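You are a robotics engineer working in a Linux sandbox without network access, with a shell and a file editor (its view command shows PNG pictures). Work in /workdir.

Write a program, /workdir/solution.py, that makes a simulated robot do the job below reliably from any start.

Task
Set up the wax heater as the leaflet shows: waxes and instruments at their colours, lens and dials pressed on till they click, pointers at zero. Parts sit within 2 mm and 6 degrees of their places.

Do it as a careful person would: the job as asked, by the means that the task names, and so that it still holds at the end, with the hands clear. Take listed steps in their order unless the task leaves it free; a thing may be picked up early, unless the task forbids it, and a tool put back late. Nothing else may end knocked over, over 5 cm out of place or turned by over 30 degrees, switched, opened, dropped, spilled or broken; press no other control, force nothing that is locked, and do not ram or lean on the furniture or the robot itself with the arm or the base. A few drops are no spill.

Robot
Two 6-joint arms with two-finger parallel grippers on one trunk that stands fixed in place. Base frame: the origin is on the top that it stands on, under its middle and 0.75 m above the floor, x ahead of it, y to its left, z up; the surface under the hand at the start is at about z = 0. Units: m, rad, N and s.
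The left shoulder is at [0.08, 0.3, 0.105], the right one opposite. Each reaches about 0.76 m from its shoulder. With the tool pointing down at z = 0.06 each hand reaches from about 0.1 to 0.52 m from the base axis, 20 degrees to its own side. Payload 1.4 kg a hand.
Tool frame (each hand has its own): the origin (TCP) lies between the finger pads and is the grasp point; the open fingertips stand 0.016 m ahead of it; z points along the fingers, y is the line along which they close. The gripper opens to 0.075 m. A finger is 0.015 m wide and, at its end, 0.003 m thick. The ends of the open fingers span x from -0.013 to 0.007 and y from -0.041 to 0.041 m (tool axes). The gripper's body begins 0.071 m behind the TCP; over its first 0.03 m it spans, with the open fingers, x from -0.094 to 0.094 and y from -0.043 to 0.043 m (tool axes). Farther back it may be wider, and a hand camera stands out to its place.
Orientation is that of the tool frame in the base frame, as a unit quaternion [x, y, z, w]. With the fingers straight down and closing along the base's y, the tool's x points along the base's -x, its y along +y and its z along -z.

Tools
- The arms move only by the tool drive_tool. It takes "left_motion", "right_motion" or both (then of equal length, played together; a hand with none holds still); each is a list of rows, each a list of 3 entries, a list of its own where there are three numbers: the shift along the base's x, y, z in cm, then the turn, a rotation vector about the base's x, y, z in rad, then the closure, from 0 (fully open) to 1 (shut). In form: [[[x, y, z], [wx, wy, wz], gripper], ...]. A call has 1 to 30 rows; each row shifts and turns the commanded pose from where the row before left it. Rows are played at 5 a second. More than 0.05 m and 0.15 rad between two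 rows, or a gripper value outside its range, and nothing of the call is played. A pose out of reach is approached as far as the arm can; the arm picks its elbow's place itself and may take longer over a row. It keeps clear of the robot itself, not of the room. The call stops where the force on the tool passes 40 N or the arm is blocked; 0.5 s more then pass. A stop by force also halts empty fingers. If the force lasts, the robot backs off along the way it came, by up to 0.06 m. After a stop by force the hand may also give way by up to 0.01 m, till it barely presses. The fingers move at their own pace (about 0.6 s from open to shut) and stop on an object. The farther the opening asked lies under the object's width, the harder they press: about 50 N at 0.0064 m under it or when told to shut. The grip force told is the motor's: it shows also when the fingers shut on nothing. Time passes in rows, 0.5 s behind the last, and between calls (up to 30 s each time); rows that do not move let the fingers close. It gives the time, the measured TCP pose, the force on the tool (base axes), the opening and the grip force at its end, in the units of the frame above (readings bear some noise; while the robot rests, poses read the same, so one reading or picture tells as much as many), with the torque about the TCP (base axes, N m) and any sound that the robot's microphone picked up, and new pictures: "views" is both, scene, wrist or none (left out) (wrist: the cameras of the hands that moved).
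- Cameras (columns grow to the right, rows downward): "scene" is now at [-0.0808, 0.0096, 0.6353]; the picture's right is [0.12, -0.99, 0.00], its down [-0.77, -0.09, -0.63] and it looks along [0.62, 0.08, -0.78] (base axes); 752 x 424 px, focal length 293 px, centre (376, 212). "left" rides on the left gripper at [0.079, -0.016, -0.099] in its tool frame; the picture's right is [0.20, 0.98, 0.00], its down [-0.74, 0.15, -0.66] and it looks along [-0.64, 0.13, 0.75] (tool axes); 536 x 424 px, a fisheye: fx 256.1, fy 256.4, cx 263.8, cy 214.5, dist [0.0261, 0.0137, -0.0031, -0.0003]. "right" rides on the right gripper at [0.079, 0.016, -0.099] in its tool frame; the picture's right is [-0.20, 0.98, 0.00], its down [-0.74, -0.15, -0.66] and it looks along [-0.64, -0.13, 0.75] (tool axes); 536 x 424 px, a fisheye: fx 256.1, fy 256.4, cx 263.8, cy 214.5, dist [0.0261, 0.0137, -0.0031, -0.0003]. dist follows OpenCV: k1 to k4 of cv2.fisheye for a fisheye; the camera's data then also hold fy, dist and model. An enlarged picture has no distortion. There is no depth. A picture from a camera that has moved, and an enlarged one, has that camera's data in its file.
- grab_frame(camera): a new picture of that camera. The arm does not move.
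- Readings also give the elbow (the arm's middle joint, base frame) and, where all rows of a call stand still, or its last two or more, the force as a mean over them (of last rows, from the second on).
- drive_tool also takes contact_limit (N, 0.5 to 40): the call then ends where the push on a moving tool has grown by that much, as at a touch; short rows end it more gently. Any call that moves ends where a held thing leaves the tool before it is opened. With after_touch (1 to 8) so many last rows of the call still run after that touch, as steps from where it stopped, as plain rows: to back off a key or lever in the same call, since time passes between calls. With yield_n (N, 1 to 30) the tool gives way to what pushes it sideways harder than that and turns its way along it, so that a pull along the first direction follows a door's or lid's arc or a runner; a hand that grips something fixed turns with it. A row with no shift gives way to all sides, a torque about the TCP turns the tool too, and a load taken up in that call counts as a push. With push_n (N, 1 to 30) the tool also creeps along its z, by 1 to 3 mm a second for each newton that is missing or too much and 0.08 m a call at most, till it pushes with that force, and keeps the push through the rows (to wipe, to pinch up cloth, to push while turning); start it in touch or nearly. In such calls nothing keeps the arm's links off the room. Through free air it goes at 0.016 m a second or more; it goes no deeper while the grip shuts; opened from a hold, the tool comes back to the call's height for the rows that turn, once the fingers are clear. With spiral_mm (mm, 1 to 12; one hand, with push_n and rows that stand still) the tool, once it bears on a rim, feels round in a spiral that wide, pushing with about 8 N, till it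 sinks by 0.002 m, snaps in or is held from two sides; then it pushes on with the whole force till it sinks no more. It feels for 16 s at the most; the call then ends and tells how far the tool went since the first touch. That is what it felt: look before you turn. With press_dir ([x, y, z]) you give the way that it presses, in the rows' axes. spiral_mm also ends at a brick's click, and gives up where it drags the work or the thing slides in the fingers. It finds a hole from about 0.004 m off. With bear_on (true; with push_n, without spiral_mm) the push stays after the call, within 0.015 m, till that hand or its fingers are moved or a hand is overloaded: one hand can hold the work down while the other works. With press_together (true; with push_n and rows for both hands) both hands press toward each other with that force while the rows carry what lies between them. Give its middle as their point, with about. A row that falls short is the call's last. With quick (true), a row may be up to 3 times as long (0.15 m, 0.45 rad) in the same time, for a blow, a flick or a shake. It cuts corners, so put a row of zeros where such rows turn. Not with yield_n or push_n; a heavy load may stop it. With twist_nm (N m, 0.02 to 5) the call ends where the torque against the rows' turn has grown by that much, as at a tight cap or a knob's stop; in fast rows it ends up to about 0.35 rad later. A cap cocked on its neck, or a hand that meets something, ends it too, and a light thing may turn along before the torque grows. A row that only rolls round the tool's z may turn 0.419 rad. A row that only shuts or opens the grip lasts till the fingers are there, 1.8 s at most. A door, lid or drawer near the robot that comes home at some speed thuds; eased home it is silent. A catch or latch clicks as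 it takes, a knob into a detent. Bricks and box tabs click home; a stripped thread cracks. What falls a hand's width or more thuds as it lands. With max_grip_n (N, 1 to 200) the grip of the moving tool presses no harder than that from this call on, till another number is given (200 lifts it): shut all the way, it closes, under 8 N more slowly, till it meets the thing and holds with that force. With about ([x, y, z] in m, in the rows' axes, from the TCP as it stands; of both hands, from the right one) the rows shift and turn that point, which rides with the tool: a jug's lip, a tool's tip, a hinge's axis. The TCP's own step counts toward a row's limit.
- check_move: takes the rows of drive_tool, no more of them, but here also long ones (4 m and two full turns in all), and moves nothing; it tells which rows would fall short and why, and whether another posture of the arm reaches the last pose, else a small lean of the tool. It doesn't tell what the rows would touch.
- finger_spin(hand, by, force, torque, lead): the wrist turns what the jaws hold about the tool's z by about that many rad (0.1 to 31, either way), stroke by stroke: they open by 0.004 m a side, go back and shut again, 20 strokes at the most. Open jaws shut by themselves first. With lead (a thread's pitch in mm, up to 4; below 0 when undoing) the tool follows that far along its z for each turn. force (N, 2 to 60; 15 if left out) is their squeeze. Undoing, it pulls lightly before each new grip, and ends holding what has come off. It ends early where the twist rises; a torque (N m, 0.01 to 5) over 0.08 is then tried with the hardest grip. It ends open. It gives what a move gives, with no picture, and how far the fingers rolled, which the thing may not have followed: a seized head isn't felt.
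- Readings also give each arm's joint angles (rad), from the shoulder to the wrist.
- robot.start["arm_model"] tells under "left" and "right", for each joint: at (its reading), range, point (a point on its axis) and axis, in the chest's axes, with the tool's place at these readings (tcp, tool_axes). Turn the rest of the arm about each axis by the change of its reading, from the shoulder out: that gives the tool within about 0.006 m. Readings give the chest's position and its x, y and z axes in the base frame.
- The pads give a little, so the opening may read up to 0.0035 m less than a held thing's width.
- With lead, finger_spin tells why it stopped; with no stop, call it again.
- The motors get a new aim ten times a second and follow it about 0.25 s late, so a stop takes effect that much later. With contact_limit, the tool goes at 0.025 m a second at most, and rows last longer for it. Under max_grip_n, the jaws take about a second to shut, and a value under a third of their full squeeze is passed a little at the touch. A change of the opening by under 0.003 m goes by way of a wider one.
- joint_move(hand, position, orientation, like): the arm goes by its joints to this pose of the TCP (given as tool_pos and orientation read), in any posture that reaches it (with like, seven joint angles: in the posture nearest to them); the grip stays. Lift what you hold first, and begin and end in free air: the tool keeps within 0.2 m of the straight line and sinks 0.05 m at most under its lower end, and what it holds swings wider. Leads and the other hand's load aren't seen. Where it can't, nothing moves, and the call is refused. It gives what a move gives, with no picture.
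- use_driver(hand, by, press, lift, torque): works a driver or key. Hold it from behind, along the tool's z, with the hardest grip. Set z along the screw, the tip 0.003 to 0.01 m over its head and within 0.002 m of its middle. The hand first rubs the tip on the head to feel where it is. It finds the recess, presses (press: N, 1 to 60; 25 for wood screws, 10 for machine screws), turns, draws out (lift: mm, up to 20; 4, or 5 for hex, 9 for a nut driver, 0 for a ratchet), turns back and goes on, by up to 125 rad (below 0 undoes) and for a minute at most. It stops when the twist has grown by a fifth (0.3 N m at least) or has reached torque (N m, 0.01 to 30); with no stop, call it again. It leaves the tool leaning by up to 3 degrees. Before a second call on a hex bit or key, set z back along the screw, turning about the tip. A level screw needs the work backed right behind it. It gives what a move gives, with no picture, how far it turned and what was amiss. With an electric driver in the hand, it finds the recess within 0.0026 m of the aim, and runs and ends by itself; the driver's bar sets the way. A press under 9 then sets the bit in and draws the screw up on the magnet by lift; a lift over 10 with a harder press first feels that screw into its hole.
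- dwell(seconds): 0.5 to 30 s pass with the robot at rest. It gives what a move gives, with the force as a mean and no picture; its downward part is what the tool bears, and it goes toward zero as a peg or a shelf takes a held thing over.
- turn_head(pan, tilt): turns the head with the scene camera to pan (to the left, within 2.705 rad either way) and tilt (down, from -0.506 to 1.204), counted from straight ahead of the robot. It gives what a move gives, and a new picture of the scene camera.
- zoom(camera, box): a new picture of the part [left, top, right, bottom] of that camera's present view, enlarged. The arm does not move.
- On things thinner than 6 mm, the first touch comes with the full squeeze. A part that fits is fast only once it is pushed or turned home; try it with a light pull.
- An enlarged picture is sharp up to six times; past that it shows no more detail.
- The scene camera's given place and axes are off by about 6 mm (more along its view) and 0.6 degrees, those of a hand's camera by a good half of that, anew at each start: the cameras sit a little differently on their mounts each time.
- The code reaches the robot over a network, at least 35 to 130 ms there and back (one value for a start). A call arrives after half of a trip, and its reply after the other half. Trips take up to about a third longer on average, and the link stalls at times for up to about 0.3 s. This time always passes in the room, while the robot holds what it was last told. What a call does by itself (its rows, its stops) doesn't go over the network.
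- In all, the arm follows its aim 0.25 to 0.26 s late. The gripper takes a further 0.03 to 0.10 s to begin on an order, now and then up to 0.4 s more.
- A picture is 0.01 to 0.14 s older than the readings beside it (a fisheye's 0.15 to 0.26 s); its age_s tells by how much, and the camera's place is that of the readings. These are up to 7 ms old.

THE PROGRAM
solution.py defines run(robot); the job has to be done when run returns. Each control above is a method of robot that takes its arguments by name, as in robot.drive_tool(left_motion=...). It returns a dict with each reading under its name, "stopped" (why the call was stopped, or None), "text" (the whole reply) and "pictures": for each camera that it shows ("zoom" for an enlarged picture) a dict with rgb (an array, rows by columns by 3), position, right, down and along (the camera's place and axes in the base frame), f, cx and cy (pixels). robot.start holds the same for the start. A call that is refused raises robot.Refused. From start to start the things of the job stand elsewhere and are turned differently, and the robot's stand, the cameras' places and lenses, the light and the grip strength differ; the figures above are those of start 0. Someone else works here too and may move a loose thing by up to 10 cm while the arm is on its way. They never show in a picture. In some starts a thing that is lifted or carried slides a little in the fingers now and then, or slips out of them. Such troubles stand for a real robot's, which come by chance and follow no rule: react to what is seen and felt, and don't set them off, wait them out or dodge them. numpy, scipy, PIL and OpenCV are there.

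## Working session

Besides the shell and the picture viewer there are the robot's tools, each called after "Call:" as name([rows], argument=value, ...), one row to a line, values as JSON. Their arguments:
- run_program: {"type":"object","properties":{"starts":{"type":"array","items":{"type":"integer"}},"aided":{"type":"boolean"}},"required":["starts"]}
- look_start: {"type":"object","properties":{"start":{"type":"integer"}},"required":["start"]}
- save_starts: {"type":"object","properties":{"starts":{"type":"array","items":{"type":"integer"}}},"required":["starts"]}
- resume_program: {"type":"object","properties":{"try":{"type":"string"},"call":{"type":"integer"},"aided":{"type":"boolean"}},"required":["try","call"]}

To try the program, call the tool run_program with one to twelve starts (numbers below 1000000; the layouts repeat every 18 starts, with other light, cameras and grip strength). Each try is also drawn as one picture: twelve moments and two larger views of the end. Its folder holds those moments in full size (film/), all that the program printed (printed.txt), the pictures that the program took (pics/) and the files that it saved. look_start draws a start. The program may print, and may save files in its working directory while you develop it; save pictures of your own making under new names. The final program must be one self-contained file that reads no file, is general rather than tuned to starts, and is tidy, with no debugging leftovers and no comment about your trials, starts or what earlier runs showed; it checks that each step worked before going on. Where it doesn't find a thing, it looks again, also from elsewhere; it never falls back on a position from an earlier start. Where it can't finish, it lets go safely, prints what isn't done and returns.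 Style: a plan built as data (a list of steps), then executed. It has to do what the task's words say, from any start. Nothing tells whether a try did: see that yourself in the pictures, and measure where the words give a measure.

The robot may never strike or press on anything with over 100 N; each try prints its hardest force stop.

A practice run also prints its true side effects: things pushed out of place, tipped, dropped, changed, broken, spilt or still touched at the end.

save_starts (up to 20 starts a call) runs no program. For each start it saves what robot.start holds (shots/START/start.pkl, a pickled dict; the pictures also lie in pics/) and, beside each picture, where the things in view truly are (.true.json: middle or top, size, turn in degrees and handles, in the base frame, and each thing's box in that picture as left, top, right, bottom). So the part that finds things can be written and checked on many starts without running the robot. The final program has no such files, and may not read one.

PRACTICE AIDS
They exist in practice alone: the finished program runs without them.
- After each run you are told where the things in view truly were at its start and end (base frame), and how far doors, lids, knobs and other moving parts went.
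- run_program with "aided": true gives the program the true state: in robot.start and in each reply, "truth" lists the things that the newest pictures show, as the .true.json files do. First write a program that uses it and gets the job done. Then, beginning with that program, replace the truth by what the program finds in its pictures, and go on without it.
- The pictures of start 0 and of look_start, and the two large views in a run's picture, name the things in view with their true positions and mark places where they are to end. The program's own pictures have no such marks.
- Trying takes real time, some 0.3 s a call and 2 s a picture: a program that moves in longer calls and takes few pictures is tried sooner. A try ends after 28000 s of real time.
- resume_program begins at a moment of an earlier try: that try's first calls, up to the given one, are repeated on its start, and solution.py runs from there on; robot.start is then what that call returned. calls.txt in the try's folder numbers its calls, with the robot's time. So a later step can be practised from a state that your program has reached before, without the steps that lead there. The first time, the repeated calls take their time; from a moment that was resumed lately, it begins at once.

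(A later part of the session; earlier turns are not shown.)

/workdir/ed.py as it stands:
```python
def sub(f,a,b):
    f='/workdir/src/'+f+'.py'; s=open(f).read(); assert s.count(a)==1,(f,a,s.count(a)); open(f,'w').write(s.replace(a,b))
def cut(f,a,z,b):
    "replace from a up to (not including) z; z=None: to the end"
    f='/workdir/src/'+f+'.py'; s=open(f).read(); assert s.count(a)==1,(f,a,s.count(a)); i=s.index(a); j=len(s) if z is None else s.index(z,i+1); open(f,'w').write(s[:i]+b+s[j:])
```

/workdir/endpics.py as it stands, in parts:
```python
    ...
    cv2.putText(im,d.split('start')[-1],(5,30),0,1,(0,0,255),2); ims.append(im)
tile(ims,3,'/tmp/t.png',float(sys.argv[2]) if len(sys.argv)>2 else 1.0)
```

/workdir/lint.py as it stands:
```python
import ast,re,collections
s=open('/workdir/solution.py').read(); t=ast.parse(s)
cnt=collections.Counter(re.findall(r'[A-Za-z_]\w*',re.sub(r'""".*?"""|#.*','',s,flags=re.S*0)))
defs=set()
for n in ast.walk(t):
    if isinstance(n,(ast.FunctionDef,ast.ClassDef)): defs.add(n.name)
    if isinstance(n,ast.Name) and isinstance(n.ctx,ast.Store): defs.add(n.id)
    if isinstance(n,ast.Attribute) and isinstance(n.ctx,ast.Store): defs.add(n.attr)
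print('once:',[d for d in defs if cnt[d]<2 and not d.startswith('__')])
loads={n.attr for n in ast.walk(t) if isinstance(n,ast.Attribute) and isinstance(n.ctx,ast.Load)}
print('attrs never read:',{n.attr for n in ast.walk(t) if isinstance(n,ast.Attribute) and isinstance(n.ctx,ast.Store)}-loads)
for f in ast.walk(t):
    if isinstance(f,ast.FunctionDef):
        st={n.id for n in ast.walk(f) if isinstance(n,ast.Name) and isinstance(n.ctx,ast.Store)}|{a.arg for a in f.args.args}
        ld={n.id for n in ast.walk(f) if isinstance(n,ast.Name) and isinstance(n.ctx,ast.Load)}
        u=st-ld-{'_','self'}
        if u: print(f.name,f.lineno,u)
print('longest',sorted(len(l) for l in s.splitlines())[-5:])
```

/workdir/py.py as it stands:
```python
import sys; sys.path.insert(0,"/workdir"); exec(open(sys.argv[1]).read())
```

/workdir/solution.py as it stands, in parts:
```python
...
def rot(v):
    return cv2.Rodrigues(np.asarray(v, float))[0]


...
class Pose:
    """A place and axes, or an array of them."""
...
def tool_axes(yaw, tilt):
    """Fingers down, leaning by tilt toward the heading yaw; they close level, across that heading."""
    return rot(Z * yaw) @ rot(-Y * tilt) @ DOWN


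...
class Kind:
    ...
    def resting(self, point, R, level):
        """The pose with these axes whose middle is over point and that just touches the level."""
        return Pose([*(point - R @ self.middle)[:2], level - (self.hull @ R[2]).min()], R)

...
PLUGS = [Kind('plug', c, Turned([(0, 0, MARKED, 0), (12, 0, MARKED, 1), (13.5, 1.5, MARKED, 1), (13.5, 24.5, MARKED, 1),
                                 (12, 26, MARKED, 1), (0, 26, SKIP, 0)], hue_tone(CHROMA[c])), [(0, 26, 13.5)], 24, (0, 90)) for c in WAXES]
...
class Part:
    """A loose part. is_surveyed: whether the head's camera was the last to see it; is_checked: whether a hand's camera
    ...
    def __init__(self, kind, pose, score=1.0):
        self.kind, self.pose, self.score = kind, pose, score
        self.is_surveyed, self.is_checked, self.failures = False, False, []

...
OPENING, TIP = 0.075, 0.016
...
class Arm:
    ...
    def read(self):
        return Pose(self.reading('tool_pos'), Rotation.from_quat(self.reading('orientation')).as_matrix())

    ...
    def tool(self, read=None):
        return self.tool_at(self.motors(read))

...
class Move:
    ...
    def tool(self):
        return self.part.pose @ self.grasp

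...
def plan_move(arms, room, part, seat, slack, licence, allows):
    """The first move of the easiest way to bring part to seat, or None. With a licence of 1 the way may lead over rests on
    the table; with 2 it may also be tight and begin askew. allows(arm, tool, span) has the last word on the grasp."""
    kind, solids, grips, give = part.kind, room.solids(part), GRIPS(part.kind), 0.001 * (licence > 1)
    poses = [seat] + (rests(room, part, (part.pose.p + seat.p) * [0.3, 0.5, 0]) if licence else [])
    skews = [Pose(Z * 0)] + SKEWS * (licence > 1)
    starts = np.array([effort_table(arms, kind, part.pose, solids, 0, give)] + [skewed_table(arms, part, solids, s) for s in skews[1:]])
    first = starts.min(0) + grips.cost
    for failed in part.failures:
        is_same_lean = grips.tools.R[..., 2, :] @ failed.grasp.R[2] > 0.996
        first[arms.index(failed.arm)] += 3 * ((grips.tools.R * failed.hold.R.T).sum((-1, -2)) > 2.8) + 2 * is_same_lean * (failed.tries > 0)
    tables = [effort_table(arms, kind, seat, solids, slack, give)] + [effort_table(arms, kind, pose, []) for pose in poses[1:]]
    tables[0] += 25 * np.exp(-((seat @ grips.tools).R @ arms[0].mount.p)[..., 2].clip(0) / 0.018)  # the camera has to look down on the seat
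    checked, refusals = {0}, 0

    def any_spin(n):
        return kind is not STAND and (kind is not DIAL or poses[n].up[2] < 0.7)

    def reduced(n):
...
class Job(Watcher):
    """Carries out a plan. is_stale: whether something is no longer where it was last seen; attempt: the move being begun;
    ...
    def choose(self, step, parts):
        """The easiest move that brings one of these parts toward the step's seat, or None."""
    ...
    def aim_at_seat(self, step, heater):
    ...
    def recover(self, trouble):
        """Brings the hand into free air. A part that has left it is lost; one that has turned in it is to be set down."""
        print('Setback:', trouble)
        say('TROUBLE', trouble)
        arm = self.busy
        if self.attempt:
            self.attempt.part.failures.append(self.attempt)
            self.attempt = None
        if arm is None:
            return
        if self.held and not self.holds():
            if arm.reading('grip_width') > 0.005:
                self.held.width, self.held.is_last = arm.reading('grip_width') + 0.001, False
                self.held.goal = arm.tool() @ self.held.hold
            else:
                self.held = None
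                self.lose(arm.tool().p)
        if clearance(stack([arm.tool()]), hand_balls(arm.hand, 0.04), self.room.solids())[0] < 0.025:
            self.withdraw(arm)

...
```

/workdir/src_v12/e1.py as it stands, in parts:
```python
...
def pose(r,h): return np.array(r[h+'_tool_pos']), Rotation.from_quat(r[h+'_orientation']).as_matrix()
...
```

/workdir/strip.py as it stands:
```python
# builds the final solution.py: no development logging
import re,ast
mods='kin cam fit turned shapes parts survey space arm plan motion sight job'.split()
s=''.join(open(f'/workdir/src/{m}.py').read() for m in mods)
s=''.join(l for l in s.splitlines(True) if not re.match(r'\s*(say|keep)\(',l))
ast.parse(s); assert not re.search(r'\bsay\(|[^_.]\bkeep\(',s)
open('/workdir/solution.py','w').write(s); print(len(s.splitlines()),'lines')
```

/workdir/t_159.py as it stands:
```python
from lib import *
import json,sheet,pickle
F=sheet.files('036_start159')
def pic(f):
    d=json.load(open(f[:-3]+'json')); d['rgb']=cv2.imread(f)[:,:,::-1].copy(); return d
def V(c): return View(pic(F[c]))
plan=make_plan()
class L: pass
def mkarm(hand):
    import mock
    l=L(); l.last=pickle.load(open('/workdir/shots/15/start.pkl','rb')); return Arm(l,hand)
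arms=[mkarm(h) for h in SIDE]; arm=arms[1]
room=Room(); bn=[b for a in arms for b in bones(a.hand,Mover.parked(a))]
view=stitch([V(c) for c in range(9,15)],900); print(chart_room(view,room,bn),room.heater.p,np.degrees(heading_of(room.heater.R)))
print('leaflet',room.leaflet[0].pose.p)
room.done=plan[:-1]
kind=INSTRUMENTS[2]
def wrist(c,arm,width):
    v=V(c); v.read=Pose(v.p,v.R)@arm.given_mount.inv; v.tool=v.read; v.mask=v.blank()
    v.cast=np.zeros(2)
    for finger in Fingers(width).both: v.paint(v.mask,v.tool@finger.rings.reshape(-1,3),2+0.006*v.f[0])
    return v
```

View /tmp/t.png

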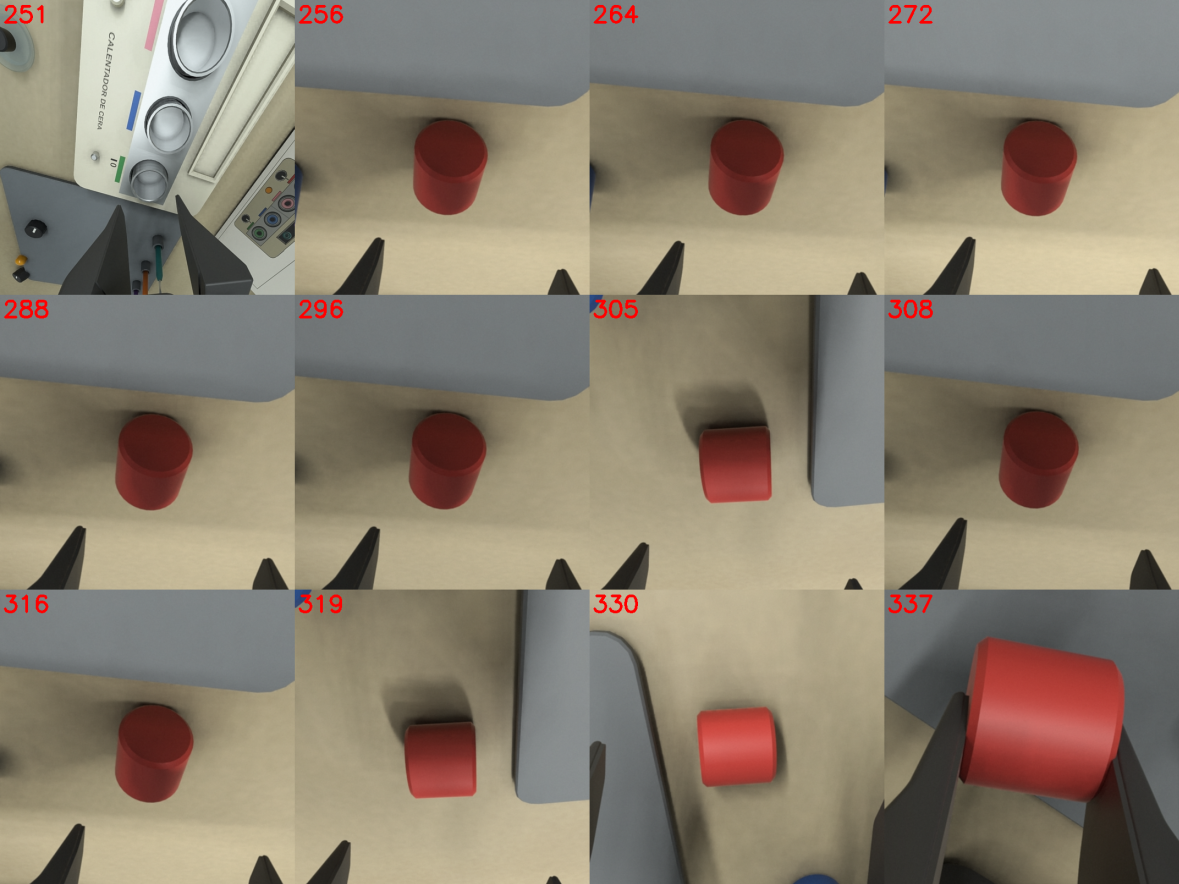

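```bash
cd /workdir && PYTHONPATH=. python3 - <<'E'
from ed import *
sub('job',"""            self.attempt.part.failures.append(self.attempt)
""","""            self.attempt.part.misses.append((self.attempt.arm, (self.attempt.part.pose @ self.attempt.hold.inv).R))
""")
sub('parts',"""    has seen it close up; failures: moves that did not lift it.\"\"\"""","""    has seen it close up; misses: the arms and tool axes that did not lift it from here; failures: moves that did not seat it.\"\"\"""")
sub('parts',"self.is_surveyed, self.is_checked, self.failures = False, False, []","self.is_surveyed, self.is_checked, self.misses, self.failures = False, False, [], []")
sub('plan',"""    for failed in part.failures:
""","""    for arm, axes in part.misses:
        first[arms.index(arm)] += 3 * (((part.pose @ grips.tools).R * axes).sum((-1, -2)) > 2.8)
    for failed in part.failures:
""")
sub('plan'," + 2 * is_same_lean * (failed.tries > 0)"," + 2 * is_same_lean")
E
grep -n "failures\|misses" src/*.py | grep -v faults; cat > t_159f.py <<'E'
exec(open('t_159.py').read())
import time
room.done=[]; room.holders=[]
yes=lambda *a: True
def show(m): print(m.arm.hand,round(m.cost,1),m.is_last,np.round(m.tool.up,2),np.round(m.tool.R[:,1],2))
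# a lying plug that is missed again and again, refitted each time with another spin
p=Part(PLUGS[0],PLUGS[0].resting(np.array([0.5,0.37,0]),rot(Y*np.pi/2),0)); room.loose=[p]
job=Job.__new__(Job); job.arms,job.room,job.busy,job.held,job.allows=arms,room,None,None,yes
for i in range(4):
    m=job.choose(plan[4],[p]); show(m); job.attempt=m; job.recover('test')
    p.pose=p.pose@Pose(Z*0,rot(Z*1.1))
# an instrument that was not seated
room.done=plan[:-1]; p=Part(kind,Pose((0.2,0.04,0))); room.loose=[p]
for i in range(3):
    m=job.choose(plan[-1],[p]); show(m); p.failures.append(m)
m=job.choose(plan[-1],[Part(kind,Pose((0.455,-0.14,0.008)))]); show(m)
room.loose=[]; job.held=m
for lean in (26,27,28,29,30):
    R=tool_axes(0,np.radians(lean)); m.hold=Pose(np.array([0,0,0.052])-R[:,2]*(TIP-0.01),R).inv; m.arm=arms[1]; print(lean,job.aim_at_seat(plan[-1],room.heater),end='; ')
E
python3 py.py t_159f.py 2>&1 | grep -v Setback; python3 strip.py && python3 lint.py; cp solution.py final_v13.py; rm -rf src_v13; cp -r src src_v13; diff final_v12.py final_v13.py
```

```text
src/job.py:159:        room.loose[-1].failures = move.part.failures + [move] * move.is_last
src/job.py:280:            self.attempt.part.misses.append((self.attempt.arm, (self.attempt.part.pose @ self.attempt.hold.inv).R))
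src/parts.py:81:    has seen it close up; misses: the arms and tool axes that did not lift it from here; failures: moves that did not seat it."""
src/parts.py:85:        self.is_surveyed, self.is_checked, self.misses, self.failures = False, False, [], []
src/plan.py:188:    for arm, axes in part.misses:
src/plan.py:190:    for failed in part.failures:
True [0.3991 0.0671 0.    ] -83.33309360942422
leaflet [0.58   0.0373 0.1399]
left 6.1 True [ 0.64  0.   -0.77] [-0.  1.  0.]
left 9.6 True [ 0.64  0.04 -0.76] [-0.    1.    0.05]
left 10.9 False [ 0.17  0.1  -0.98] [-0.    0.99  0.11]
left 13.3 True [ 0.64 -0.08 -0.76] [ 0.    0.99 -0.1 ]
left 5.3 True [ 0.25 -0.43 -0.87] [0.87 0.5  0.  ]
left 7.3 True [-0.   -0.5  -0.87] [ 1. -0.  0.]
right 9.2 True [ 0.13  0.48 -0.87] [-0.97  0.26  0.  ]
right 9.2 True [ 0.48  0.13 -0.87] [-0.26  0.97  0.  ]
26 False; 27 False; 28 True; 29 True; 30 True; 
2466 lines
once: []
attrs never read: {'slack'}
edges 476 {'eye'}
edges 547 {'eye'}
longest [153, 153, 153, 155, 156]
696c696
<     has seen it close up; failures: moves that did not lift it."""
---
>     has seen it close up; misses: the arms and tool axes that did not lift it from here; failures: moves that did not seat it."""
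700c700
<         self.is_surveyed, self.is_checked, self.failures = False, False, []
---
>         self.is_surveyed, self.is_checked, self.misses, self.failures = False, False, [], []
869c869,872
<     return float(has_colour(chroma, kind.colour, 0.6).mean())
---
>     like = has_colour(chroma, kind.colour, 0.6)
>     if kind in INSTRUMENTS:  # seen from above, a standing handle mirrors the table, which thins its colour
>         like |= has_colour(TABLE_CHROMA + 2.5 * (chroma - TABLE_CHROMA), kind.colour)
>     return float(like.mean())
1445,1446c1448,1449
< def efforts(arm, tools, width, solids, slack=0.0, give=0.0):
<     """How awkward it is to come down on each of these tool poses and leave again.
---
> def efforts(arm, tools, width, solids, slack=0.0, give=0.0, rise=RISE):
>     """How awkward it is to come down on each of these tool poses from that rise and leave again.
1451c1454
<     margin = np.minimum(*(joint_margin(arm.solve(raised(tools[rows], h))) for h in (slack, slack + RISE)))
---
>     margin = np.minimum(*(joint_margin(arm.solve(raised(tools[rows], h))) for h in (slack, slack + rise)))
1455c1458
<     for height, spare in ((0, 0), (0.02, 0.001), (RISE, 0.006))[:3 if solids else 1]:
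---
>     for height, spare in ((0, 0), (0.02, 0.001), (rise, 0.006))[:3 if solids else 1]:
1459c1462
<         ways = [raised(tools[rows], slack + h) for h in (0, 0.025, RISE)]
---
>         ways = [raised(tools[rows], slack + h) for h in (0, 0.025, rise)]
1555a1559,1560
>     for arm, axes in part.misses:
>         first[arms.index(arm)] += 3 * (((part.pose @ grips.tools).R * axes).sum((-1, -2)) > 2.8)
1557c1562,1563
<         first[arms.index(failed.arm)] += 3 * ((grips.tools.R * failed.hold.R.T).sum((-1, -2)) > 2.8)
---
>         is_same_lean = grips.tools.R[..., 2, :] @ failed.grasp.R[2] > 0.996
>         first[arms.index(failed.arm)] += 3 * ((grips.tools.R * failed.hold.R.T).sum((-1, -2)) > 2.8) + 2 * is_same_lean
2197c2203,2204
<         self.check(arm.follow(self.line(arm, raised(tool, move.rise - 0.015))))
---
>         height = min(move.rise, (arm.tool().p - tool.p) @ way_out(tool))
>         self.check(arm.follow(self.line(arm, raised(tool, height - 0.015))))
2214a2222,2223
>         if np.isinf(cost.min()):
>             cost = efforts(move.arm, tools, move.width, self.room.solids(), slack, 0.0015, 0.8 * RISE)
2258,2259d2266
<         if kind in INSTRUMENTS and move.goal.up[2] > 0.5:
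<             return self.lose(middle)
2378c2385
<             self.attempt.part.failures.append(self.attempt)
---
>             self.attempt.part.misses.append((self.attempt.arm, (self.attempt.part.pose @ self.attempt.hold.inv).R))
```

```bash
cd /workdir && grep -n "\.slack" solution.py; cmp solution.py final_v13.py
```

```text
416:        self.slack = slack
```

```bash
cd /workdir && sed -n 408,445p solution.py; grep -n "slack" solution.py | sed -n 1,8p
```

```text
class Turned:
    """A solid of revolution. Its profile runs from the bottom's middle out, up and in again, in mm:
    radius, height, the tag of the face that begins there, and how that corner shows between two
    visible faces (0 not, 1 faintly, 2 clearly, 3 as the foot of that face). slack: how well its size is known."""

    def __init__(self, profile, tone=DARK_TONE, step=0.0012, slack=0.00006):
        self.slack = slack
        self.tones = [tone, PLAIN_TONE, CREASE_TONE, LIGHT_TONE]
        table = np.array(profile, float)
        self.corner, self.face = table[:, :2] / 1000, table[:-1, 2].astype(int)
        self.crease = np.array([SKIP, CREASE, PLAIN, MARKED])[table[:, 3].astype(int)]
        self.run = np.diff(self.corner, axis=0)
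        self.normal = self.run[:, ::-1] * [1, -1] / np.linalg.norm(self.run, axis=1, keepdims=True)
        self.level = (self.normal * self.corner[:-1]).sum(1)
        self.step = step
        count = np.ceil(2 * np.pi * self.corner[1:-1, 0] / step).astype(int)
        self.ring = np.repeat(np.arange(1, len(table) - 1), count)
        self.angle = np.concatenate([np.linspace(0, 2 * np.pi, n, endpoint=False) for n in count])

    def hides(self, points, eye):
        """Whether the solid lies between each point and the eye."""
        p, d = points[:, None], (eye - points)[:, None]
        nr, nz = self.normal.T
        k, m = self.level - nz * p[..., 2], -nz * d[..., 2]
        a = nr ** 2 * (d[..., :2] ** 2).sum(2) - m * m + 1e-18
        b = nr ** 2 * (p[..., :2] * d[..., :2]).sum(2) - k * m
        root = b * b - a * (nr ** 2 * (p[..., :2] ** 2).sum(2) - k * k)
        hit = np.zeros(len(points), bool)
        for sign in (1, -1):
            t = (sign * np.sqrt(np.maximum(root, 0)) - b) / a
            at = p + d * t[..., None]
            rz = np.stack([np.hypot(at[..., 0], at[..., 1]), at[..., 2]], -1) - self.corner[:-1]
            along = (rz * self.run).sum(2) / (self.run ** 2).sum(1)
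            hit |= ((t > 0) & (t < 1) & (along >= 0) & (along <= 1) & (np.abs((rz * self.normal).sum(2)) < 1e-6)).any(1)
        return hit

335:        known[6, 6] = 1 / (self.BLEED ** 2 + (getattr(self.shape, 'slack', 0) * self.scale(pose.p)) ** 2)
359:        slack = max(1.0, 2e-4 * np.linalg.norm(slope, axis=1).mean())
360:        support = (peak * np.exp(-0.5 * ((where - (J @ d)[:, None]) / slack) ** 2)).max(1)
363:        crowd = np.exp(-((u[:, None] - u) ** 2).sum(2) / (4 * slack) ** 2) @ tones[:, 4]
413:    visible faces (0 not, 1 faintly, 2 clearly, 3 as the foot of that face). slack: how well its size is known."""
415:    def __init__(self, profile, tone=DARK_TONE, step=0.0012, slack=0.00006):
416:        self.slack = slack
1448:def efforts(arm, tools, width, solids, slack=0.0, give=0.0, rise=RISE):
```

Call:
run_program(starts=[161,162,163,165,167,169,170,171,172,177])

```text
start 161: the program ran to its end; ended at 960 s after 581 calls; force stops 0; side effects: none; picture: runs/038_start161/film.png
truly, at the start (base frame, m): wax heater middle [0.401, 0.164, 0.028], turned -88.0 degrees; steel wax pot middle [0.124, 0.416, 0.019], turned 140.0 degrees; red wax plug middle [0.566, 0.447, 0.013], turned 63.0 degrees; clear pot lid middle [0.534, 0.558, 0.012], turned -107.0 degrees; steel wax pot middle [0.298, 0.455, 0.027], turned -80.0 degrees; pink wax plug middle [0.244, 0.403, 0.021], turned -14.0 degrees; clear pot lid middle [0.47, 0.401, 0.02], turned 73.0 degrees; steel wax pot middle [0.281, 0.335, 0.027], turned -62.0 degrees; blue wax plug middle [0.205, 0.125, 0.013], turned 132.0 degrees; clear pot lid middle [0.167, 0.49, 0.012], turned -148.0 degrees; steel wax pot middle [0.4, 0.669, 0.019], turned -23.0 degrees; green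 wax plug middle [0.378, 0.319, 0.021], turned 129.0 degrees; clear pot lid middle [0.161, 0.6, 0.012], turned -167.0 degrees; instrument stand middle [0.378, -0.147, 0.023], turned -90.0 degrees; orange waxing instrument middle [0.455, -0.11, 0.062], turned -90.0 degrees; purple waxing instrument middle [0.455, -0.18, 0.062], turned -90.0 degrees
truly, at the end (base frame, m): wax heater middle [0.401, 0.164, 0.028], turned -88.0 degrees; steel wax pot middle [0.405, 0.139, 0.043], turned -8.0 degrees; clear pot lid middle [0.405, 0.139, 0.068], turned 77.0 degrees; steel wax pot middle [0.403, 0.19, 0.043], turned -122.0 degrees; pink wax plug middle [0.403, 0.19, 0.041], turned 48.0 degrees; clear pot lid middle [0.401, 0.242, 0.068], turned 60.0 degrees; steel wax pot middle [0.401, 0.242, 0.043], turned 164.0 degrees; blue wax plug middle [0.404, 0.137, 0.041], turned -166.0 degrees; clear pot lid middle [0.403, 0.19, 0.068], turned -85.0 degrees; steel wax pot middle [0.406, 0.085, 0.043], turned -112.0 degrees; green wax plug middle [0.406, 0.086, 0.041], turned -123.0 degrees; clear pot lid middle [0.406, 0.085, 0.068], turned 74.0 degrees; instrument stand middle [0.454, 0.167, 0.061], turned -88.0 degrees; orange waxing instrument middle [0.453, 0.202, 0.106], turned -73.0 degrees; purple waxing instrument middle [0.453, 0.166, 0.106], turned 5.0 degrees; teal waxing instrument middle [0.455, 0.13, 0.106], turned -123.0 degrees
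Setback: no instrument where it was seen
The wax heater is set up.

start 162: the program ran to its end; ended at 922 s after 566 calls; force stops 0; side effects: none; picture: runs/038_start162/film.png
truly, at the start (base frame, m): wax heater middle [0.368, 0.068, 0.028], turned -92.0 degrees; steel wax pot middle [0.55, 0.464, 0.019], turned -121.0 degrees; red wax plug middle [0.139, 0.2, 0.013], turned -113.0 degrees; clear pot lid middle [0.538, 0.358, 0.012], turned 107.0 degrees; steel wax pot middle [0.291, 0.277, 0.027], turned -174.0 degrees; pink wax plug middle [0.45, 0.45, 0.021], turned -88.0 degrees; clear pot lid middle [0.352, 0.512, 0.012], turned 170.0 degrees; steel wax pot middle [0.452, 0.278, 0.027], turned 165.0 degrees; blue wax plug middle [0.284, 0.482, 0.017], turned 132.0 degrees; clear pot lid middle [0.157, 0.117, 0.012], turned 74.0 degrees; steel wax pot middle [0.205, 0.01, 0.019], turned 44.0 degrees; green wax plug middle [0.078, 0.464, 0.013], turned 28.0 degrees; clear pot lid middle [0.34, 0.365, 0.02], turned -93.0 degrees; instrument stand middle [0.495, -0.398, 0.015], turned -129.0 degrees; orange waxing instrument middle [0.455, -0.21, 0.062], turned -90.0 degrees; purple waxing instrument middle [0.455, -0.28, 0.062], turned -90.0 degrees
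truly, at the end (base frame, m): wax heater middle [0.367, 0.068, 0.028], turned -92.0 degrees; steel wax pot middle [0.368, -0.01, 0.043], turned -55.0 degrees; red wax plug middle [0.37, 0.145, 0.041], turned -57.0 degrees; clear pot lid middle [0.37, 0.042, 0.068], turned 61.0 degrees; steel wax pot middle [0.369, 0.042, 0.043], turned 155.0 degrees; pink wax plug middle [0.37, 0.093, 0.041], turned -133.0 degrees; clear pot lid middle [0.368, -0.01, 0.068], turned -42.0 degrees; steel wax pot middle [0.371, 0.146, 0.043], turned 147.0 degrees; blue wax plug middle [0.369, 0.043, 0.041], turned 6.0 degrees; clear pot lid middle [0.37, 0.146, 0.068], turned -33.0 degrees; steel wax pot middle [0.371, 0.094, 0.043], turned 58.0 degrees; green wax plug middle [0.367, -0.01, 0.041], turned 102.0 degrees; clear pot lid middle [0.37, 0.094, 0.068], turned -155.0 degrees; instrument stand middle [0.42, 0.067, 0.061], turned -91.0 degrees; orange waxing instrument middle [0.421, 0.103, 0.106], turned -31.0 degrees; purple waxing instrument middle [0.42, 0.066, 0.106], turned 13.0 degrees
Setback: no plug where it was seen
The wax heater is set up.

start 163: the program ran to its end; ended at 989 s after 612 calls; force stops 0; side effects: none; picture: runs/038_start163/film.png
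truly, at the start (base frame, m): wax heater middle [0.371, -0.14, 0.028], turned -91.0 degrees; steel wax pot middle [0.384, 0.192, 0.027], turned 143.0 degrees; red wax plug middle [0.538, 0.251, 0.013], turned -84.0 degrees; clear pot lid middle [0.357, -0.001, 0.015], turned -10.0 degrees; steel wax pot middle [0.369, 0.09, 0.027], turned -141.0 degrees; pink wax plug middle [0.505, 0.167, 0.013], turned -12.0 degrees; clear pot lid middle [0.306, 0.147, 0.02], turned -95.0 degrees; steel wax pot middle [0.376, 0.308, 0.019], turned -54.0 degrees; blue wax plug middle [0.148, 0.248, 0.013], turned -56.0 degrees; clear pot lid middle [0.472, 0.247, 0.02], turned 44.0 degrees; steel wax pot middle [0.453, 0.082, 0.027], turned -84.0 degrees; green wax plug middle [0.213, -0.047, 0.013], turned -2.0 degrees; clear pot lid middle [0.123, -0.025, 0.012], turned 6.0 degrees; instrument stand middle [0.155, -0.164, 0.015], turned -125.0 degrees; orange waxing instrument middle [0.455, -0.41, 0.062], turned -90.0 degrees; purple waxing instrument middle [0.455, -0.48, 0.062], turned -90.0 degrees
truly, at the end (base frame, m): wax heater middle [0.371, -0.14, 0.028], turned -91.0 degrees; steel wax pot middle [0.373, -0.218, 0.043], turned -141.0 degrees; red wax plug middle [0.373, -0.061, 0.041], turned -115.0 degrees; clear pot lid middle [0.373, -0.061, 0.068], turned 43.0 degrees; steel wax pot middle [0.374, -0.061, 0.043], turned -21.0 degrees; pink wax plug middle [0.374, -0.113, 0.041], turned -58.0 degrees; clear pot lid middle [0.373, -0.166, 0.068], turned -6.0 degrees; steel wax pot middle [0.373, -0.166, 0.043], turned 20.0 degrees; blue wax plug middle [0.373, -0.166, 0.041], turned 123.0 degrees; clear pot lid middle [0.373, -0.219, 0.068], turned -63.0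 degrees; steel wax pot middle [0.374, -0.114, 0.043], turned 36.0 degrees; green wax plug middle [0.372, -0.217, 0.041], turned -48.0 degrees; clear pot lid middle [0.374, -0.113, 0.068], turned -24.0 degrees; instrument stand middle [0.424, -0.141, 0.061], turned -91.0 degrees; orange waxing instrument middle [0.423, -0.105, 0.106], turned -31.0 degrees; purple waxing instrument middle [0.423, -0.141, 0.106], turned 29.0 degrees
The wax heater is set up.

start 165: the program ran to its end; ended at 1021 s after 623 calls; force stops 0; side effects: none; picture: runs/038_start165/film.png
truly, at the start (base frame, m): wax heater middle [0.385, 0.008, 0.028], turned -92.0 degrees; red wax plug middle [0.52, 0.376, 0.013], turned 85.0 degrees; steel wax pot middle [0.436, 0.47, 0.019], turned 139.0 degrees; pink wax plug middle [0.333, 0.45, 0.013], turned 179.0 degrees; clear pot lid middle [0.245, -0.004, 0.012], turned 98.0 degrees; steel wax pot middle [0.277, 0.32, 0.027], turned -165.0 degrees; blue wax plug middle [0.545, 0.296, 0.013], turned 61.0 degrees; clear pot lid middle [0.254, 0.1, 0.012], turned 145.0 degrees; steel wax pot middle [0.179, 0.13, 0.019], turned 151.0 degrees; green wax plug middle [0.339, 0.231, 0.021], turned 28.0 degrees; clear pot lid middle [0.371, 0.367, 0.02], turned 69.0 degrees; instrument stand middle [0.38, -0.437, 0.015], turned 3.0 degrees; orange waxing instrument middle [0.433, -0.256, 0.062], turned -91.0 degrees; purple waxing instrument middle [0.432, -0.326, 0.062], turned -91.0 degrees; teal waxing instrument middle [0.434, -0.186, 0.062], turned -91.0 degrees; heater dial middle [0.246, -0.213, 0.016], turned -23.0 degrees
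truly, at the end (base frame, m): wax heater middle [0.385, 0.008, 0.028], turned -92.0 degrees; steel wax pot middle [0.384, -0.071, 0.043], turned 167.0 degrees; red wax plug middle [0.391, 0.086, 0.041], turned 99.0 degrees; clear pot lid middle [0.384, -0.072, 0.068], turned 146.0 degrees; steel wax pot middle [0.387, -0.019, 0.043], turned -56.0 degrees; pink wax plug middle [0.388, 0.035, 0.041], turned -174.0 degrees; clear pot lid middle [0.388, 0.035, 0.068], turned 97.0 degrees; steel wax pot middle [0.388, 0.034, 0.043], turned -77.0 degrees; blue wax plug middle [0.387, -0.019, 0.041], turned 29.0 degrees; clear pot lid middle [0.391, 0.085, 0.068], turned 144.0 degrees; steel wax pot middle [0.39, 0.085, 0.043], turned 152.0 degrees; green wax plug middle [0.383, -0.07, 0.041], turned 131.0 degrees; clear pot lid middle [0.387, -0.02, 0.068], turned -23.0 degrees; instrument stand middle [0.437, 0.005, 0.061], turned -92.0 degrees; orange waxing instrument middle [0.439, 0.041, 0.106], turned -62.0 degrees; purple waxing instrument middle [0.438, 0.005, 0.106], turned -33.0 degrees
Setback: the dial does not stay in place
The wax heater is set up.

start 167: the program ran to its end; ended at 1123 s after 648 calls; force stops 0; side effects: none; picture: runs/038_start167/film.png
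truly, at the start (base frame, m): wax heater middle [0.35, -0.142, 0.028], turned -94.0 degrees; steel wax pot middle [0.472, -0.186, 0.019], turned -70.0 degrees; red wax plug middle [0.31, 0.245, 0.021], turned 135.0 degrees; clear pot lid middle [0.298, 0.35, 0.012], turned 74.0 degrees; steel wax pot middle [0.317, 0.012, 0.027], turned 113.0 degrees; pink wax plug middle [0.518, 0.175, 0.013], turned 90.0 degrees; clear pot lid middle [0.16, -0.111, 0.012], turned 147.0 degrees; steel wax pot middle [0.103, 0.114, 0.019], turned 35.0 degrees; blue wax plug middle [0.521, 0.221, 0.013], turned 85.0 degrees; clear pot lid middle [0.186, 0.167, 0.012], turned -71.0 degrees; steel wax pot middle [0.408, 0.19, 0.027], turned 40.0 degrees; green wax plug middle [0.218, -0.115, 0.013], turned -2.0 degrees; clear pot lid middle [0.38, 0.279, 0.016], turned 78.0 degrees; instrument stand middle [0.478, -0.574, 0.011], turned 172.0 degrees; orange waxing instrument middle [0.455, -0.41, 0.062], turned -90.0 degrees; purple waxing instrument middle [0.455, -0.48, 0.062], turned -90.0 degrees
truly, at the end (base frame, m): wax heater middle [0.35, -0.143, 0.028], turned -94.0 degrees; steel wax pot middle [0.354, -0.117, 0.043], turned -44.0 degrees; red wax plug middle [0.359, -0.065, 0.041], turned -117.0 degrees; clear pot lid middle [0.348, -0.22, 0.068], turned 87.0 degrees; steel wax pot middle [0.357, -0.065, 0.043], turned 110.0 degrees; pink wax plug middle [0.354, -0.117, 0.041], turned 160.0 degrees; clear pot lid middle [0.358, -0.065, 0.068], turned -96.0 degrees; steel wax pot middle [0.35, -0.169, 0.043], turned -29.0 degrees; blue wax plug middle [0.348, -0.168, 0.041], turned -142.0 degrees; clear pot lid middle [0.354, -0.117, 0.068], turned 121.0 degrees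; steel wax pot middle [0.347, -0.22, 0.043], turned 17.0 degrees; green wax plug middle [0.347, -0.22, 0.041], turned -80.0 degrees; clear pot lid middle [0.349, -0.168, 0.068], turned -16.0 degrees; instrument stand middle [0.402, -0.146, 0.061], turned -94.0 degrees; orange waxing instrument middle [0.405, -0.11, 0.106], turned -49.0 degrees; purple waxing instrument middle [0.402, -0.147, 0.106], turned 12.0 degrees
Setback: no pot where it was seen
Setback: stopped in row 8 (left hand): the held thing left the tool; the commanded pose is now the measured one
The wax heater is set up.

start 169: the program ran to its end; ended at 1077 s after 674 calls; force stops 0; side effects: none; picture: runs/038_start169/film.png
truly, at the start (base frame, m): wax heater middle [0.344, -0.254, 0.028], turned 173.0 degrees; steel wax pot middle [0.13, -0.076, 0.019], turned -135.0 degrees; red wax plug middle [0.153, -0.202, 0.013], turned -119.0 degrees; clear pot lid middle [0.487, 0.232, 0.012], turned -33.0 degrees; steel wax pot middle [0.442, -0.036, 0.027], turned 8.0 degrees; pink wax plug middle [0.449, 0.13, 0.021], turned 177.0 degrees; clear pot lid middle [0.214, -0.052, 0.012], turned 112.0 degrees; steel wax pot middle [0.374, 0.007, 0.027], turned -112.0 degrees; blue wax plug middle [0.508, 0.095, 0.013], turned 142.0 degrees; clear pot lid middle [0.336, -0.056, 0.019], turned 18.0 degrees; steel wax pot middle [0.559, 0.006, 0.019], turned 167.0 degrees; green wax plug middle [0.568, 0.069, 0.013], turned -30.0 degrees; clear pot lid middle [0.267, 0.129, 0.02], turned -120.0 degrees; instrument stand middle [0.599, -0.62, 0.015], turned -102.0 degrees; orange waxing instrument middle [0.455, -0.51, 0.062], turned -90.0 degrees; purple waxing instrument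 middle [0.455, -0.58, 0.062], turned -90.0 degrees
truly, at the end (base frame, m): wax heater middle [0.344, -0.254, 0.028], turned 173.0 degrees; steel wax pot middle [0.318, -0.252, 0.043], turned 129.0 degrees; red wax plug middle [0.421, -0.267, 0.041], turned -6.0 degrees; clear pot lid middle [0.267, -0.246, 0.068], turned 94.0 degrees; steel wax pot middle [0.421, -0.266, 0.043], turned -30.0 degrees; pink wax plug middle [0.369, -0.26, 0.041], turned -100.0 degrees; clear pot lid middle [0.37, -0.259, 0.068], turned -136.0 degrees; steel wax pot middle [0.37, -0.259, 0.043], turned -150.0 degrees; blue wax plug middle [0.318, -0.253, 0.041], turned 46.0 degrees; clear pot lid middle [0.421, -0.266, 0.068], turned -169.0 degrees; steel wax pot middle [0.267, -0.246, 0.043], turned 132.0 degrees; green wax plug middle [0.266, -0.245, 0.041], turned -49.0 degrees; clear pot lid middle [0.318, -0.253, 0.068], turned -172.0 degrees; instrument stand middle [0.337, -0.305, 0.061], turned 173.0 degrees; orange waxing instrument middle [0.373, -0.31, 0.106], turned -67.0 degrees; purple waxing instrument middle [0.337, -0.305, 0.106], turned -66.0 degrees
The wax heater is set up.

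start 170: the program ran to its end; ended at 934 s after 584 calls; force stops 0; side effects: none; picture: runs/038_start170/film.png
truly, at the start (base frame, m): wax heater middle [0.334, -0.219, 0.028], turned 5.0 degrees; steel wax pot middle [0.247, 0.215, 0.019], turned -1.0 degrees; red wax plug middle [0.54, 0.027, 0.013], turned -17.0 degrees; clear pot lid middle [0.111, -0.057, 0.012], turned 93.0 degrees; steel wax pot middle [0.22, -0.067, 0.024], turned 104.0 degrees; pink wax plug middle [0.362, 0.015, 0.021], turned 93.0 degrees; clear pot lid middle [0.296, -0.065, 0.02], turned -176.0 degrees; steel wax pot middle [0.578, 0.213, 0.019], turned -43.0 degrees; blue wax plug middle [0.451, -0.342, 0.013], turned 163.0 degrees; clear pot lid middle [0.176, 0.069, 0.012], turned 72.0 degrees; steel wax pot middle [0.283, 0.023, 0.027], turned 145.0 degrees; green wax plug middle [0.114, 0.044, 0.013], turned -96.0 degrees; clear pot lid middle [0.344, 0.116, 0.02], turned 137.0 degrees; instrument stand middle [0.392, -0.407, 0.023], turned 84.0 degrees; orange waxing instrument middle [0.455, -0.51, 0.062], turned -90.0 degrees; purple waxing instrument middle [0.455, -0.58, 0.062], turned -90.0 degrees
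truly, at the end (base frame, m): wax heater middle [0.334, -0.219, 0.028], turned 5.0 degrees; steel wax pot middle [0.361, -0.214, 0.043], turned -57.0 degrees; red wax plug middle [0.257, -0.223, 0.041], turned -49.0 degrees; clear pot lid middle [0.309, -0.218, 0.068], turned 53.0 degrees; steel wax pot middle [0.256, -0.223, 0.043], turned 5.0 degrees; pink wax plug middle [0.308, -0.219, 0.041], turned 67.0 degrees; clear pot lid middle [0.256, -0.223, 0.068], turned 174.0 degrees; steel wax pot middle [0.412, -0.21, 0.043], turned -171.0 degrees; blue wax plug middle [0.36, -0.215, 0.041], turned -177.0 degrees; clear pot lid middle [0.413, -0.21, 0.068], turned 31.0 degrees; steel wax pot middle [0.308, -0.219, 0.043], turned 106.0 degrees; green wax plug middle [0.413, -0.211, 0.041], turned -149.0 degrees; clear pot lid middle [0.361, -0.214, 0.068], turned 96.0 degrees; instrument stand middle [0.331, -0.167, 0.061], turned 5.0 degrees; orange waxing instrument middle [0.295, -0.17, 0.106], turned -25.0 degrees; purple waxing instrument middle [0.331, -0.167, 0.106], turned -55.0 degrees
The wax heater is set up.

start 171: the program ran to its end; ended at 953 s after 598 calls; force stops 0; side effects: none; picture: runs/038_start171/film.png
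truly, at the start (base frame, m): wax heater middle [0.357, -0.131, 0.028], turned -90.0 degrees; steel wax pot middle [0.411, 0.279, 0.024], turned -14.0 degrees; red wax plug middle [0.524, 0.158, 0.013], turned 75.0 degrees; clear pot lid middle [0.27, 0.122, 0.02], turned -164.0 degrees; steel wax pot middle [0.232, 0.327, 0.019], turned 158.0 degrees; pink wax plug middle [0.24, -0.041, 0.013], turned 56.0 degrees; clear pot lid middle [0.218, -0.113, 0.012], turned 74.0 degrees; steel wax pot middle [0.434, 0.134, 0.027], turned 14.0 degrees; blue wax plug middle [0.474, -0.088, 0.013], turned -159.0 degrees; clear pot lid middle [0.123, 0.162, 0.012], turned 148.0 degrees; steel wax pot middle [0.22, 0.25, 0.024], turned 96.0 degrees; green wax plug middle [0.52, 0.253, 0.013], turned 93.0 degrees; clear pot lid middle [0.206, -0.193, 0.012], turned 161.0 degrees; instrument stand middle [0.424, -0.582, 0.021], turned -155.0 degrees; orange waxing instrument middle [0.458, -0.445, 0.062], turned -91.0 degrees; purple waxing instrument middle [0.456, -0.515, 0.062], turned -91.0 degrees
truly, at the end (base frame, m): wax heater middle [0.357, -0.131, 0.028], turned -90.0 degrees; steel wax pot middle [0.36, -0.156, 0.043], turned -103.0 degrees; red wax plug middle [0.36, -0.052, 0.041], turned 45.0 degrees; clear pot lid middle [0.36, -0.157, 0.068], turned 150.0 degrees; steel wax pot middle [0.359, -0.209, 0.043], turned 98.0 degrees; clear pot lid middle [0.36, -0.053, 0.068], turned -152.0 degrees; steel wax pot middle [0.36, -0.053, 0.043], turned -14.0 degrees; blue wax plug middle [0.359, -0.156, 0.041], turned 155.0 degrees; clear pot lid middle [0.359, -0.209, 0.068], turned 87.0 degrees; steel wax pot middle [0.36, -0.104, 0.043], turned 66.0 degrees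; green wax plug middle [0.359, -0.209, 0.041], turned -109.0 degrees; clear pot lid middle [0.36, -0.104, 0.068], turned -155.0 degrees; instrument stand middle [0.409, -0.13, 0.061], turned -90.0 degrees; orange waxing instrument middle [0.409, -0.094, 0.106], turned -32.0 degrees; purple waxing instrument middle [0.409, -0.131, 0.106], turned 28.0 degrees; teal waxing instrument middle [0.409, -0.166, 0.106], turned 12.0 degrees
The wax heater is set up.

start 172: the program ran to its end; ended at 1026 s after 602 calls; force stops 0; side effects: none; picture: runs/038_start172/film.png
truly, at the start (base frame, m): wax heater middle [0.371, 0.177, 0.028], turned -11.0 degrees; steel wax pot middle [0.092, 0.533, 0.019], turned -75.0 degrees; red wax plug middle [0.475, 0.402, 0.021], turned 2.0 degrees; clear pot lid middle [0.351, 0.645, 0.012], turned -178.0 degrees; steel wax pot middle [0.29, 0.56, 0.027], turned 154.0 degrees; steel wax pot middle [0.184, 0.195, 0.019], turned -122.0 degrees; blue wax plug middle [0.261, 0.285, 0.013], turned 1.0 degrees; clear pot lid middle [0.438, 0.527, 0.02], turned 22.0 degrees; steel wax pot middle [0.411, 0.343, 0.027], turned 122.0 degrees; green wax plug middle [0.254, 0.467, 0.021], turned 7.0 degrees; clear pot lid middle [0.189, 0.067, 0.012], turned -170.0 degrees; instrument stand middle [0.33, -0.284, 0.022], turned -133.0 degrees; orange waxing instrument middle [0.422, -0.15, 0.062], turned -91.0 degrees; purple waxing instrument middle [0.421, -0.22, 0.062], turned -91.0 degrees; teal waxing instrument middle [0.423, -0.08, 0.062], turned -91.0 degrees; heater dial middle [0.126, 0.099, 0.008], turned -8.0 degrees
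truly, at the end (base frame, m): wax heater middle [0.389, 0.095, 0.028], turned -12.0 degrees; steel wax pot middle [0.466, 0.08, 0.043], turned -132.0 degrees; red wax plug middle [0.314, 0.113, 0.041], turned -51.0 degrees; clear pot lid middle [0.365, 0.102, 0.068], turned 94.0 degrees; steel wax pot middle [0.416, 0.091, 0.043], turned 82.0 degrees; pink wax plug middle [0.365, 0.103, 0.041], turned -88.0 degrees; clear pot lid middle [0.465, 0.08, 0.068], turned 141.0 degrees; steel wax pot middle [0.314, 0.113, 0.043], turned -58.0 degrees; blue wax plug middle [0.417, 0.091, 0.041], turned 172.0 degrees; clear pot lid middle [0.416, 0.092, 0.068], turned -51.0 degrees; steel wax pot middle [0.364, 0.102, 0.043], turned 96.0 degrees; green wax plug middle [0.467, 0.08, 0.041], turned 70.0 degrees; clear pot lid middle [0.314, 0.112, 0.068], turned -121.0 degrees; instrument stand middle [0.401, 0.146, 0.061], turned -12.0 degrees; orange waxing instrument middle [0.366, 0.154, 0.106], turned 1.0 degrees; purple waxing instrument middle [0.401, 0.146, 0.106], turned 9.0 degrees
Setback: the heater is not where it was
The wax heater is set up.

start 177: the program ran to its end; ended at 1075 s after 641 calls; force stops 0; side effects: none; picture: runs/038_start177/film.png
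truly, at the start (base frame, m): wax heater middle [0.399, 0.067, 0.028], turned -83.0 degrees; steel wax pot middle [0.506, 0.376, 0.023], turned -59.0 degrees; red wax plug middle [0.334, 0.5, 0.013], turned -2.0 degrees; clear pot lid middle [0.279, 0.553, 0.012], turned -70.0 degrees; steel wax pot middle [0.268, 0.421, 0.027], turned -37.0 degrees; pink wax plug middle [0.455, 0.277, 0.021], turned 42.0 degrees; clear pot lid middle [0.43, 0.46, 0.02], turned 25.0 degrees; steel wax pot middle [0.144, 0.222, 0.019], turned -79.0 degrees; blue wax plug middle [0.448, 0.226, 0.021], turned 47.0 degrees; clear pot lid middle [0.185, 0.295, 0.012], turned 90.0 degrees; steel wax pot middle [0.199, 0.391, 0.019], turned -127.0 degrees; green wax plug middle [0.326, 0.405, 0.021], turned 145.0 degrees; clear pot lid middle [0.242, 0.005, 0.012], turned -92.0 degrees; instrument stand middle [0.216, -0.3, 0.021], turned -36.0 degrees; orange waxing instrument middle [0.455, -0.21, 0.062], turned -90.0 degrees; purple waxing instrument middle [0.455, -0.28, 0.062], turned -90.0 degrees
truly, at the end (base frame, m): wax heater middle [0.399, 0.067, 0.028], turned -83.0 degrees; steel wax pot middle [0.41, -0.01, 0.043], turned 174.0 degrees; red wax plug middle [0.393, 0.145, 0.041], turned 85.0 degrees; clear pot lid middle [0.41, -0.011, 0.068], turned -165.0 degrees; steel wax pot middle [0.398, 0.093, 0.043], turned -88.0 degrees; pink wax plug middle [0.4, 0.094, 0.041], turned 145.0 degrees; clear pot lid middle [0.404, 0.042, 0.068], turned -28.0 degrees; steel wax pot middle [0.392, 0.145, 0.043], turned -102.0 degrees; blue wax plug middle [0.404, 0.041, 0.041], turned 54.0 degrees; clear pot lid middle [0.398, 0.093, 0.068], turned 23.0 degrees; steel wax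 pot middle [0.404, 0.042, 0.043], turned 46.0 degrees; green wax plug middle [0.41, -0.01, 0.041], turned 123.0 degrees; clear pot lid middle [0.392, 0.145, 0.068], turned -70.0 degrees; instrument stand middle [0.451, 0.074, 0.061], turned -83.0 degrees; orange waxing instrument middle [0.447, 0.11, 0.106], turned -68.0 degrees; purple waxing instrument middle [0.451, 0.074, 0.106], turned -68.0 degrees
Setback: stopped in row 8 (left hand): the held thing left the tool; the commanded pose is now the measured one
Setback: the pot is not in the hand
Setback: the plug is not in the hand
Setback: no plug where it was seen
The wax heater is set up.
```

```bash
cd /workdir; cmp solution.py final_v13.py && sed -i 's/tile(ims,3,/tile(ims,4,/' endpics.py && python3 endpics.py 038 0.85; python3 - <<'E'
import numpy as np
# heater (x,y,yaw) and the listed true end places, from the run's report
R={161:((401,164,-88),dict(pot=[(405,139),(403,190),(401,242),(406,85)],wax=[(403,190),(404,137),(406,86)],lid=[(405,139),(401,242),(403,190),(406,85)],stand=[(454,167)],ins=[(453,202),(453,166),(455,130)])),
162:((367,68,-92),dict(pot=[(368,-10),(369,42),(371,146),(371,94)],wax=[(370,145),(370,93),(369,43),(367,-10)],lid=[(370,42),(368,-10),(370,146),(370,94)],stand=[(420,67)],ins=[(421,103),(420,66)])),
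163:((371,-140,-91),dict(pot=[(373,-218),(374,-61),(373,-166),(374,-114)],wax=[(373,-61),(374,-113),(373,-166),(372,-217)],lid=[(373,-61),(373,-166),(373,-219),(374,-113)],stand=[(424,-141)],ins=[(423,-105),(423,-141)])),
165:((385,8,-92),dict(pot=[(384,-71),(387,-19),(388,34),(390,85)],wax=[(391,86),(388,35),(387,-19),(383,-70)],lid=[(384,-72),(388,35),(391,85),(387,-20)],stand=[(437,5)],ins=[(439,41),(438,5)])),
167:((350,-143,-94),dict(pot=[(354,-117),(357,-65),(350,-169),(347,-220)],wax=[(359,-65),(354,-117),(348,-168),(347,-220)],lid=[(348,-220),(358,-65),(354,-117),(349,-168)],stand=[(402,-146)],ins=[(405,-110),(402,-147)])),
169:((344,-254,173),dict(pot=[(318,-252),(421,-266),(370,-259),(267,-246)],wax=[(421,-267),(369,-260),(318,-253),(266,-245)],lid=[(267,-246),(370,-259),(421,-266),(318,-253)],stand=[(337,-305)],ins=[(373,-310),(337,-305)])),
170:((334,-219,5),dict(pot=[(361,-214),(256,-223),(412,-210),(308,-219)],wax=[(257,-223),(308,-219),(360,-215),(413,-211)],lid=[(309,-218),(256,-223),(413,-210),(361,-214)],stand=[(331,-167)],ins=[(295,-170),(331,-167)])),
171:((357,-131,-90),dict(pot=[(360,-156),(359,-209),(360,-53),(360,-104)],wax=[(360,-52),(359,-156),(359,-209)],lid=[(360,-157),(360,-53),(359,-209),(360,-104)],stand=[(409,-130)],ins=[(409,-94),(409,-131),(409,-166)])),
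172:((389,95,-12),dict(pot=[(466,80),(416,91),(314,113),(364,102)],wax=[(314,113),(365,103),(417,91),(467,80)],lid=[(365,102),(465,80),(416,92),(314,112)],stand=[(401,146)],ins=[(366,154),(401,146)])),
177:((399,67,-83),dict(pot=[(410,-10),(398,93),(392,145),(404,42)],wax=[(393,145),(400,94),(404,41),(410,-10)],lid=[(410,-11),(404,42),(398,93),(392,145)],stand=[(451,74)],ins=[(447,110),(451,74)]))}
from scipy.optimize import least_squares
S=dict(pot=[(x,2) for x in(-78,-26,26,78)],stand=[(0,52)],ins=[(x,52) for x in(-36,0,36)]);S['wax']=S['lid']=S['pot']
for n,(h,d) in R.items():
    def offs(p,kinds):
        a=np.radians(p[2]);M=np.array([[np.cos(a),-np.sin(a)],[np.sin(a),np.cos(a)]])
        return {k:np.array([min((((np.array(q)-p[:2])@M-s) for s in S[k]),key=np.linalg.norm) for q in d[k]]) for k in kinds}
    h=np.array(h,float); p=least_squares(lambda p:np.concatenate([v.ravel() for v in offs(p,['pot','stand']).values()]),h,bounds=(h-.5,h+.5)).x
    print(n,{k:round(float(np.linalg.norm(v,axis=1).max()),1) for k,v in offs(p,d).items()})
E
grep -n "WELL_X\b.*=\|WELL_Y.*=" src/shapes.py | head -3
```

```text
161 {'pot': 1.3, 'wax': 1.3, 'lid': 1.3, 'stand': 1.1, 'ins': 0.8}
162 {'pot': 0.8, 'wax': 1.9, 'lid': 1.5, 'stand': 0.6, 'ins': 0.9}
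163 {'pot': 0.9, 'wax': 1.6, 'lid': 1.6, 'stand': 0.8, 'ins': 1.0}
165 {'pot': 0.9, 'wax': 1.6, 'lid': 1.6, 'stand': 0.5, 'ins': 1.0}
167 {'pot': 0.6, 'wax': 2.4, 'lid': 1.5, 'stand': 0.1, 'ins': 1.0}
169 {'pot': 0.7, 'wax': 1.2, 'lid': 0.7, 'stand': 0.5, 'ins': 0.5}
170 {'pot': 0.9, 'wax': 1.2, 'lid': 0.9, 'stand': 0.8, 'ins': 0.8}
171 {'pot': 0.8, 'wax': 0.7, 'lid': 0.8, 'stand': 0.8, 'ins': 0.9}
172 {'pot': 0.7, 'wax': 1.7, 'lid': 1.3, 'stand': 0.7, 'ins': 1.0}
177 {'pot': 0.4, 'wax': 2.1, 'lid': 1.2, 'stand': 0.6, 'ins': 0.9}
120:WELL_X, WELL_Y = (-0.078, -0.026, 0.026, 0.078), 0.002
```

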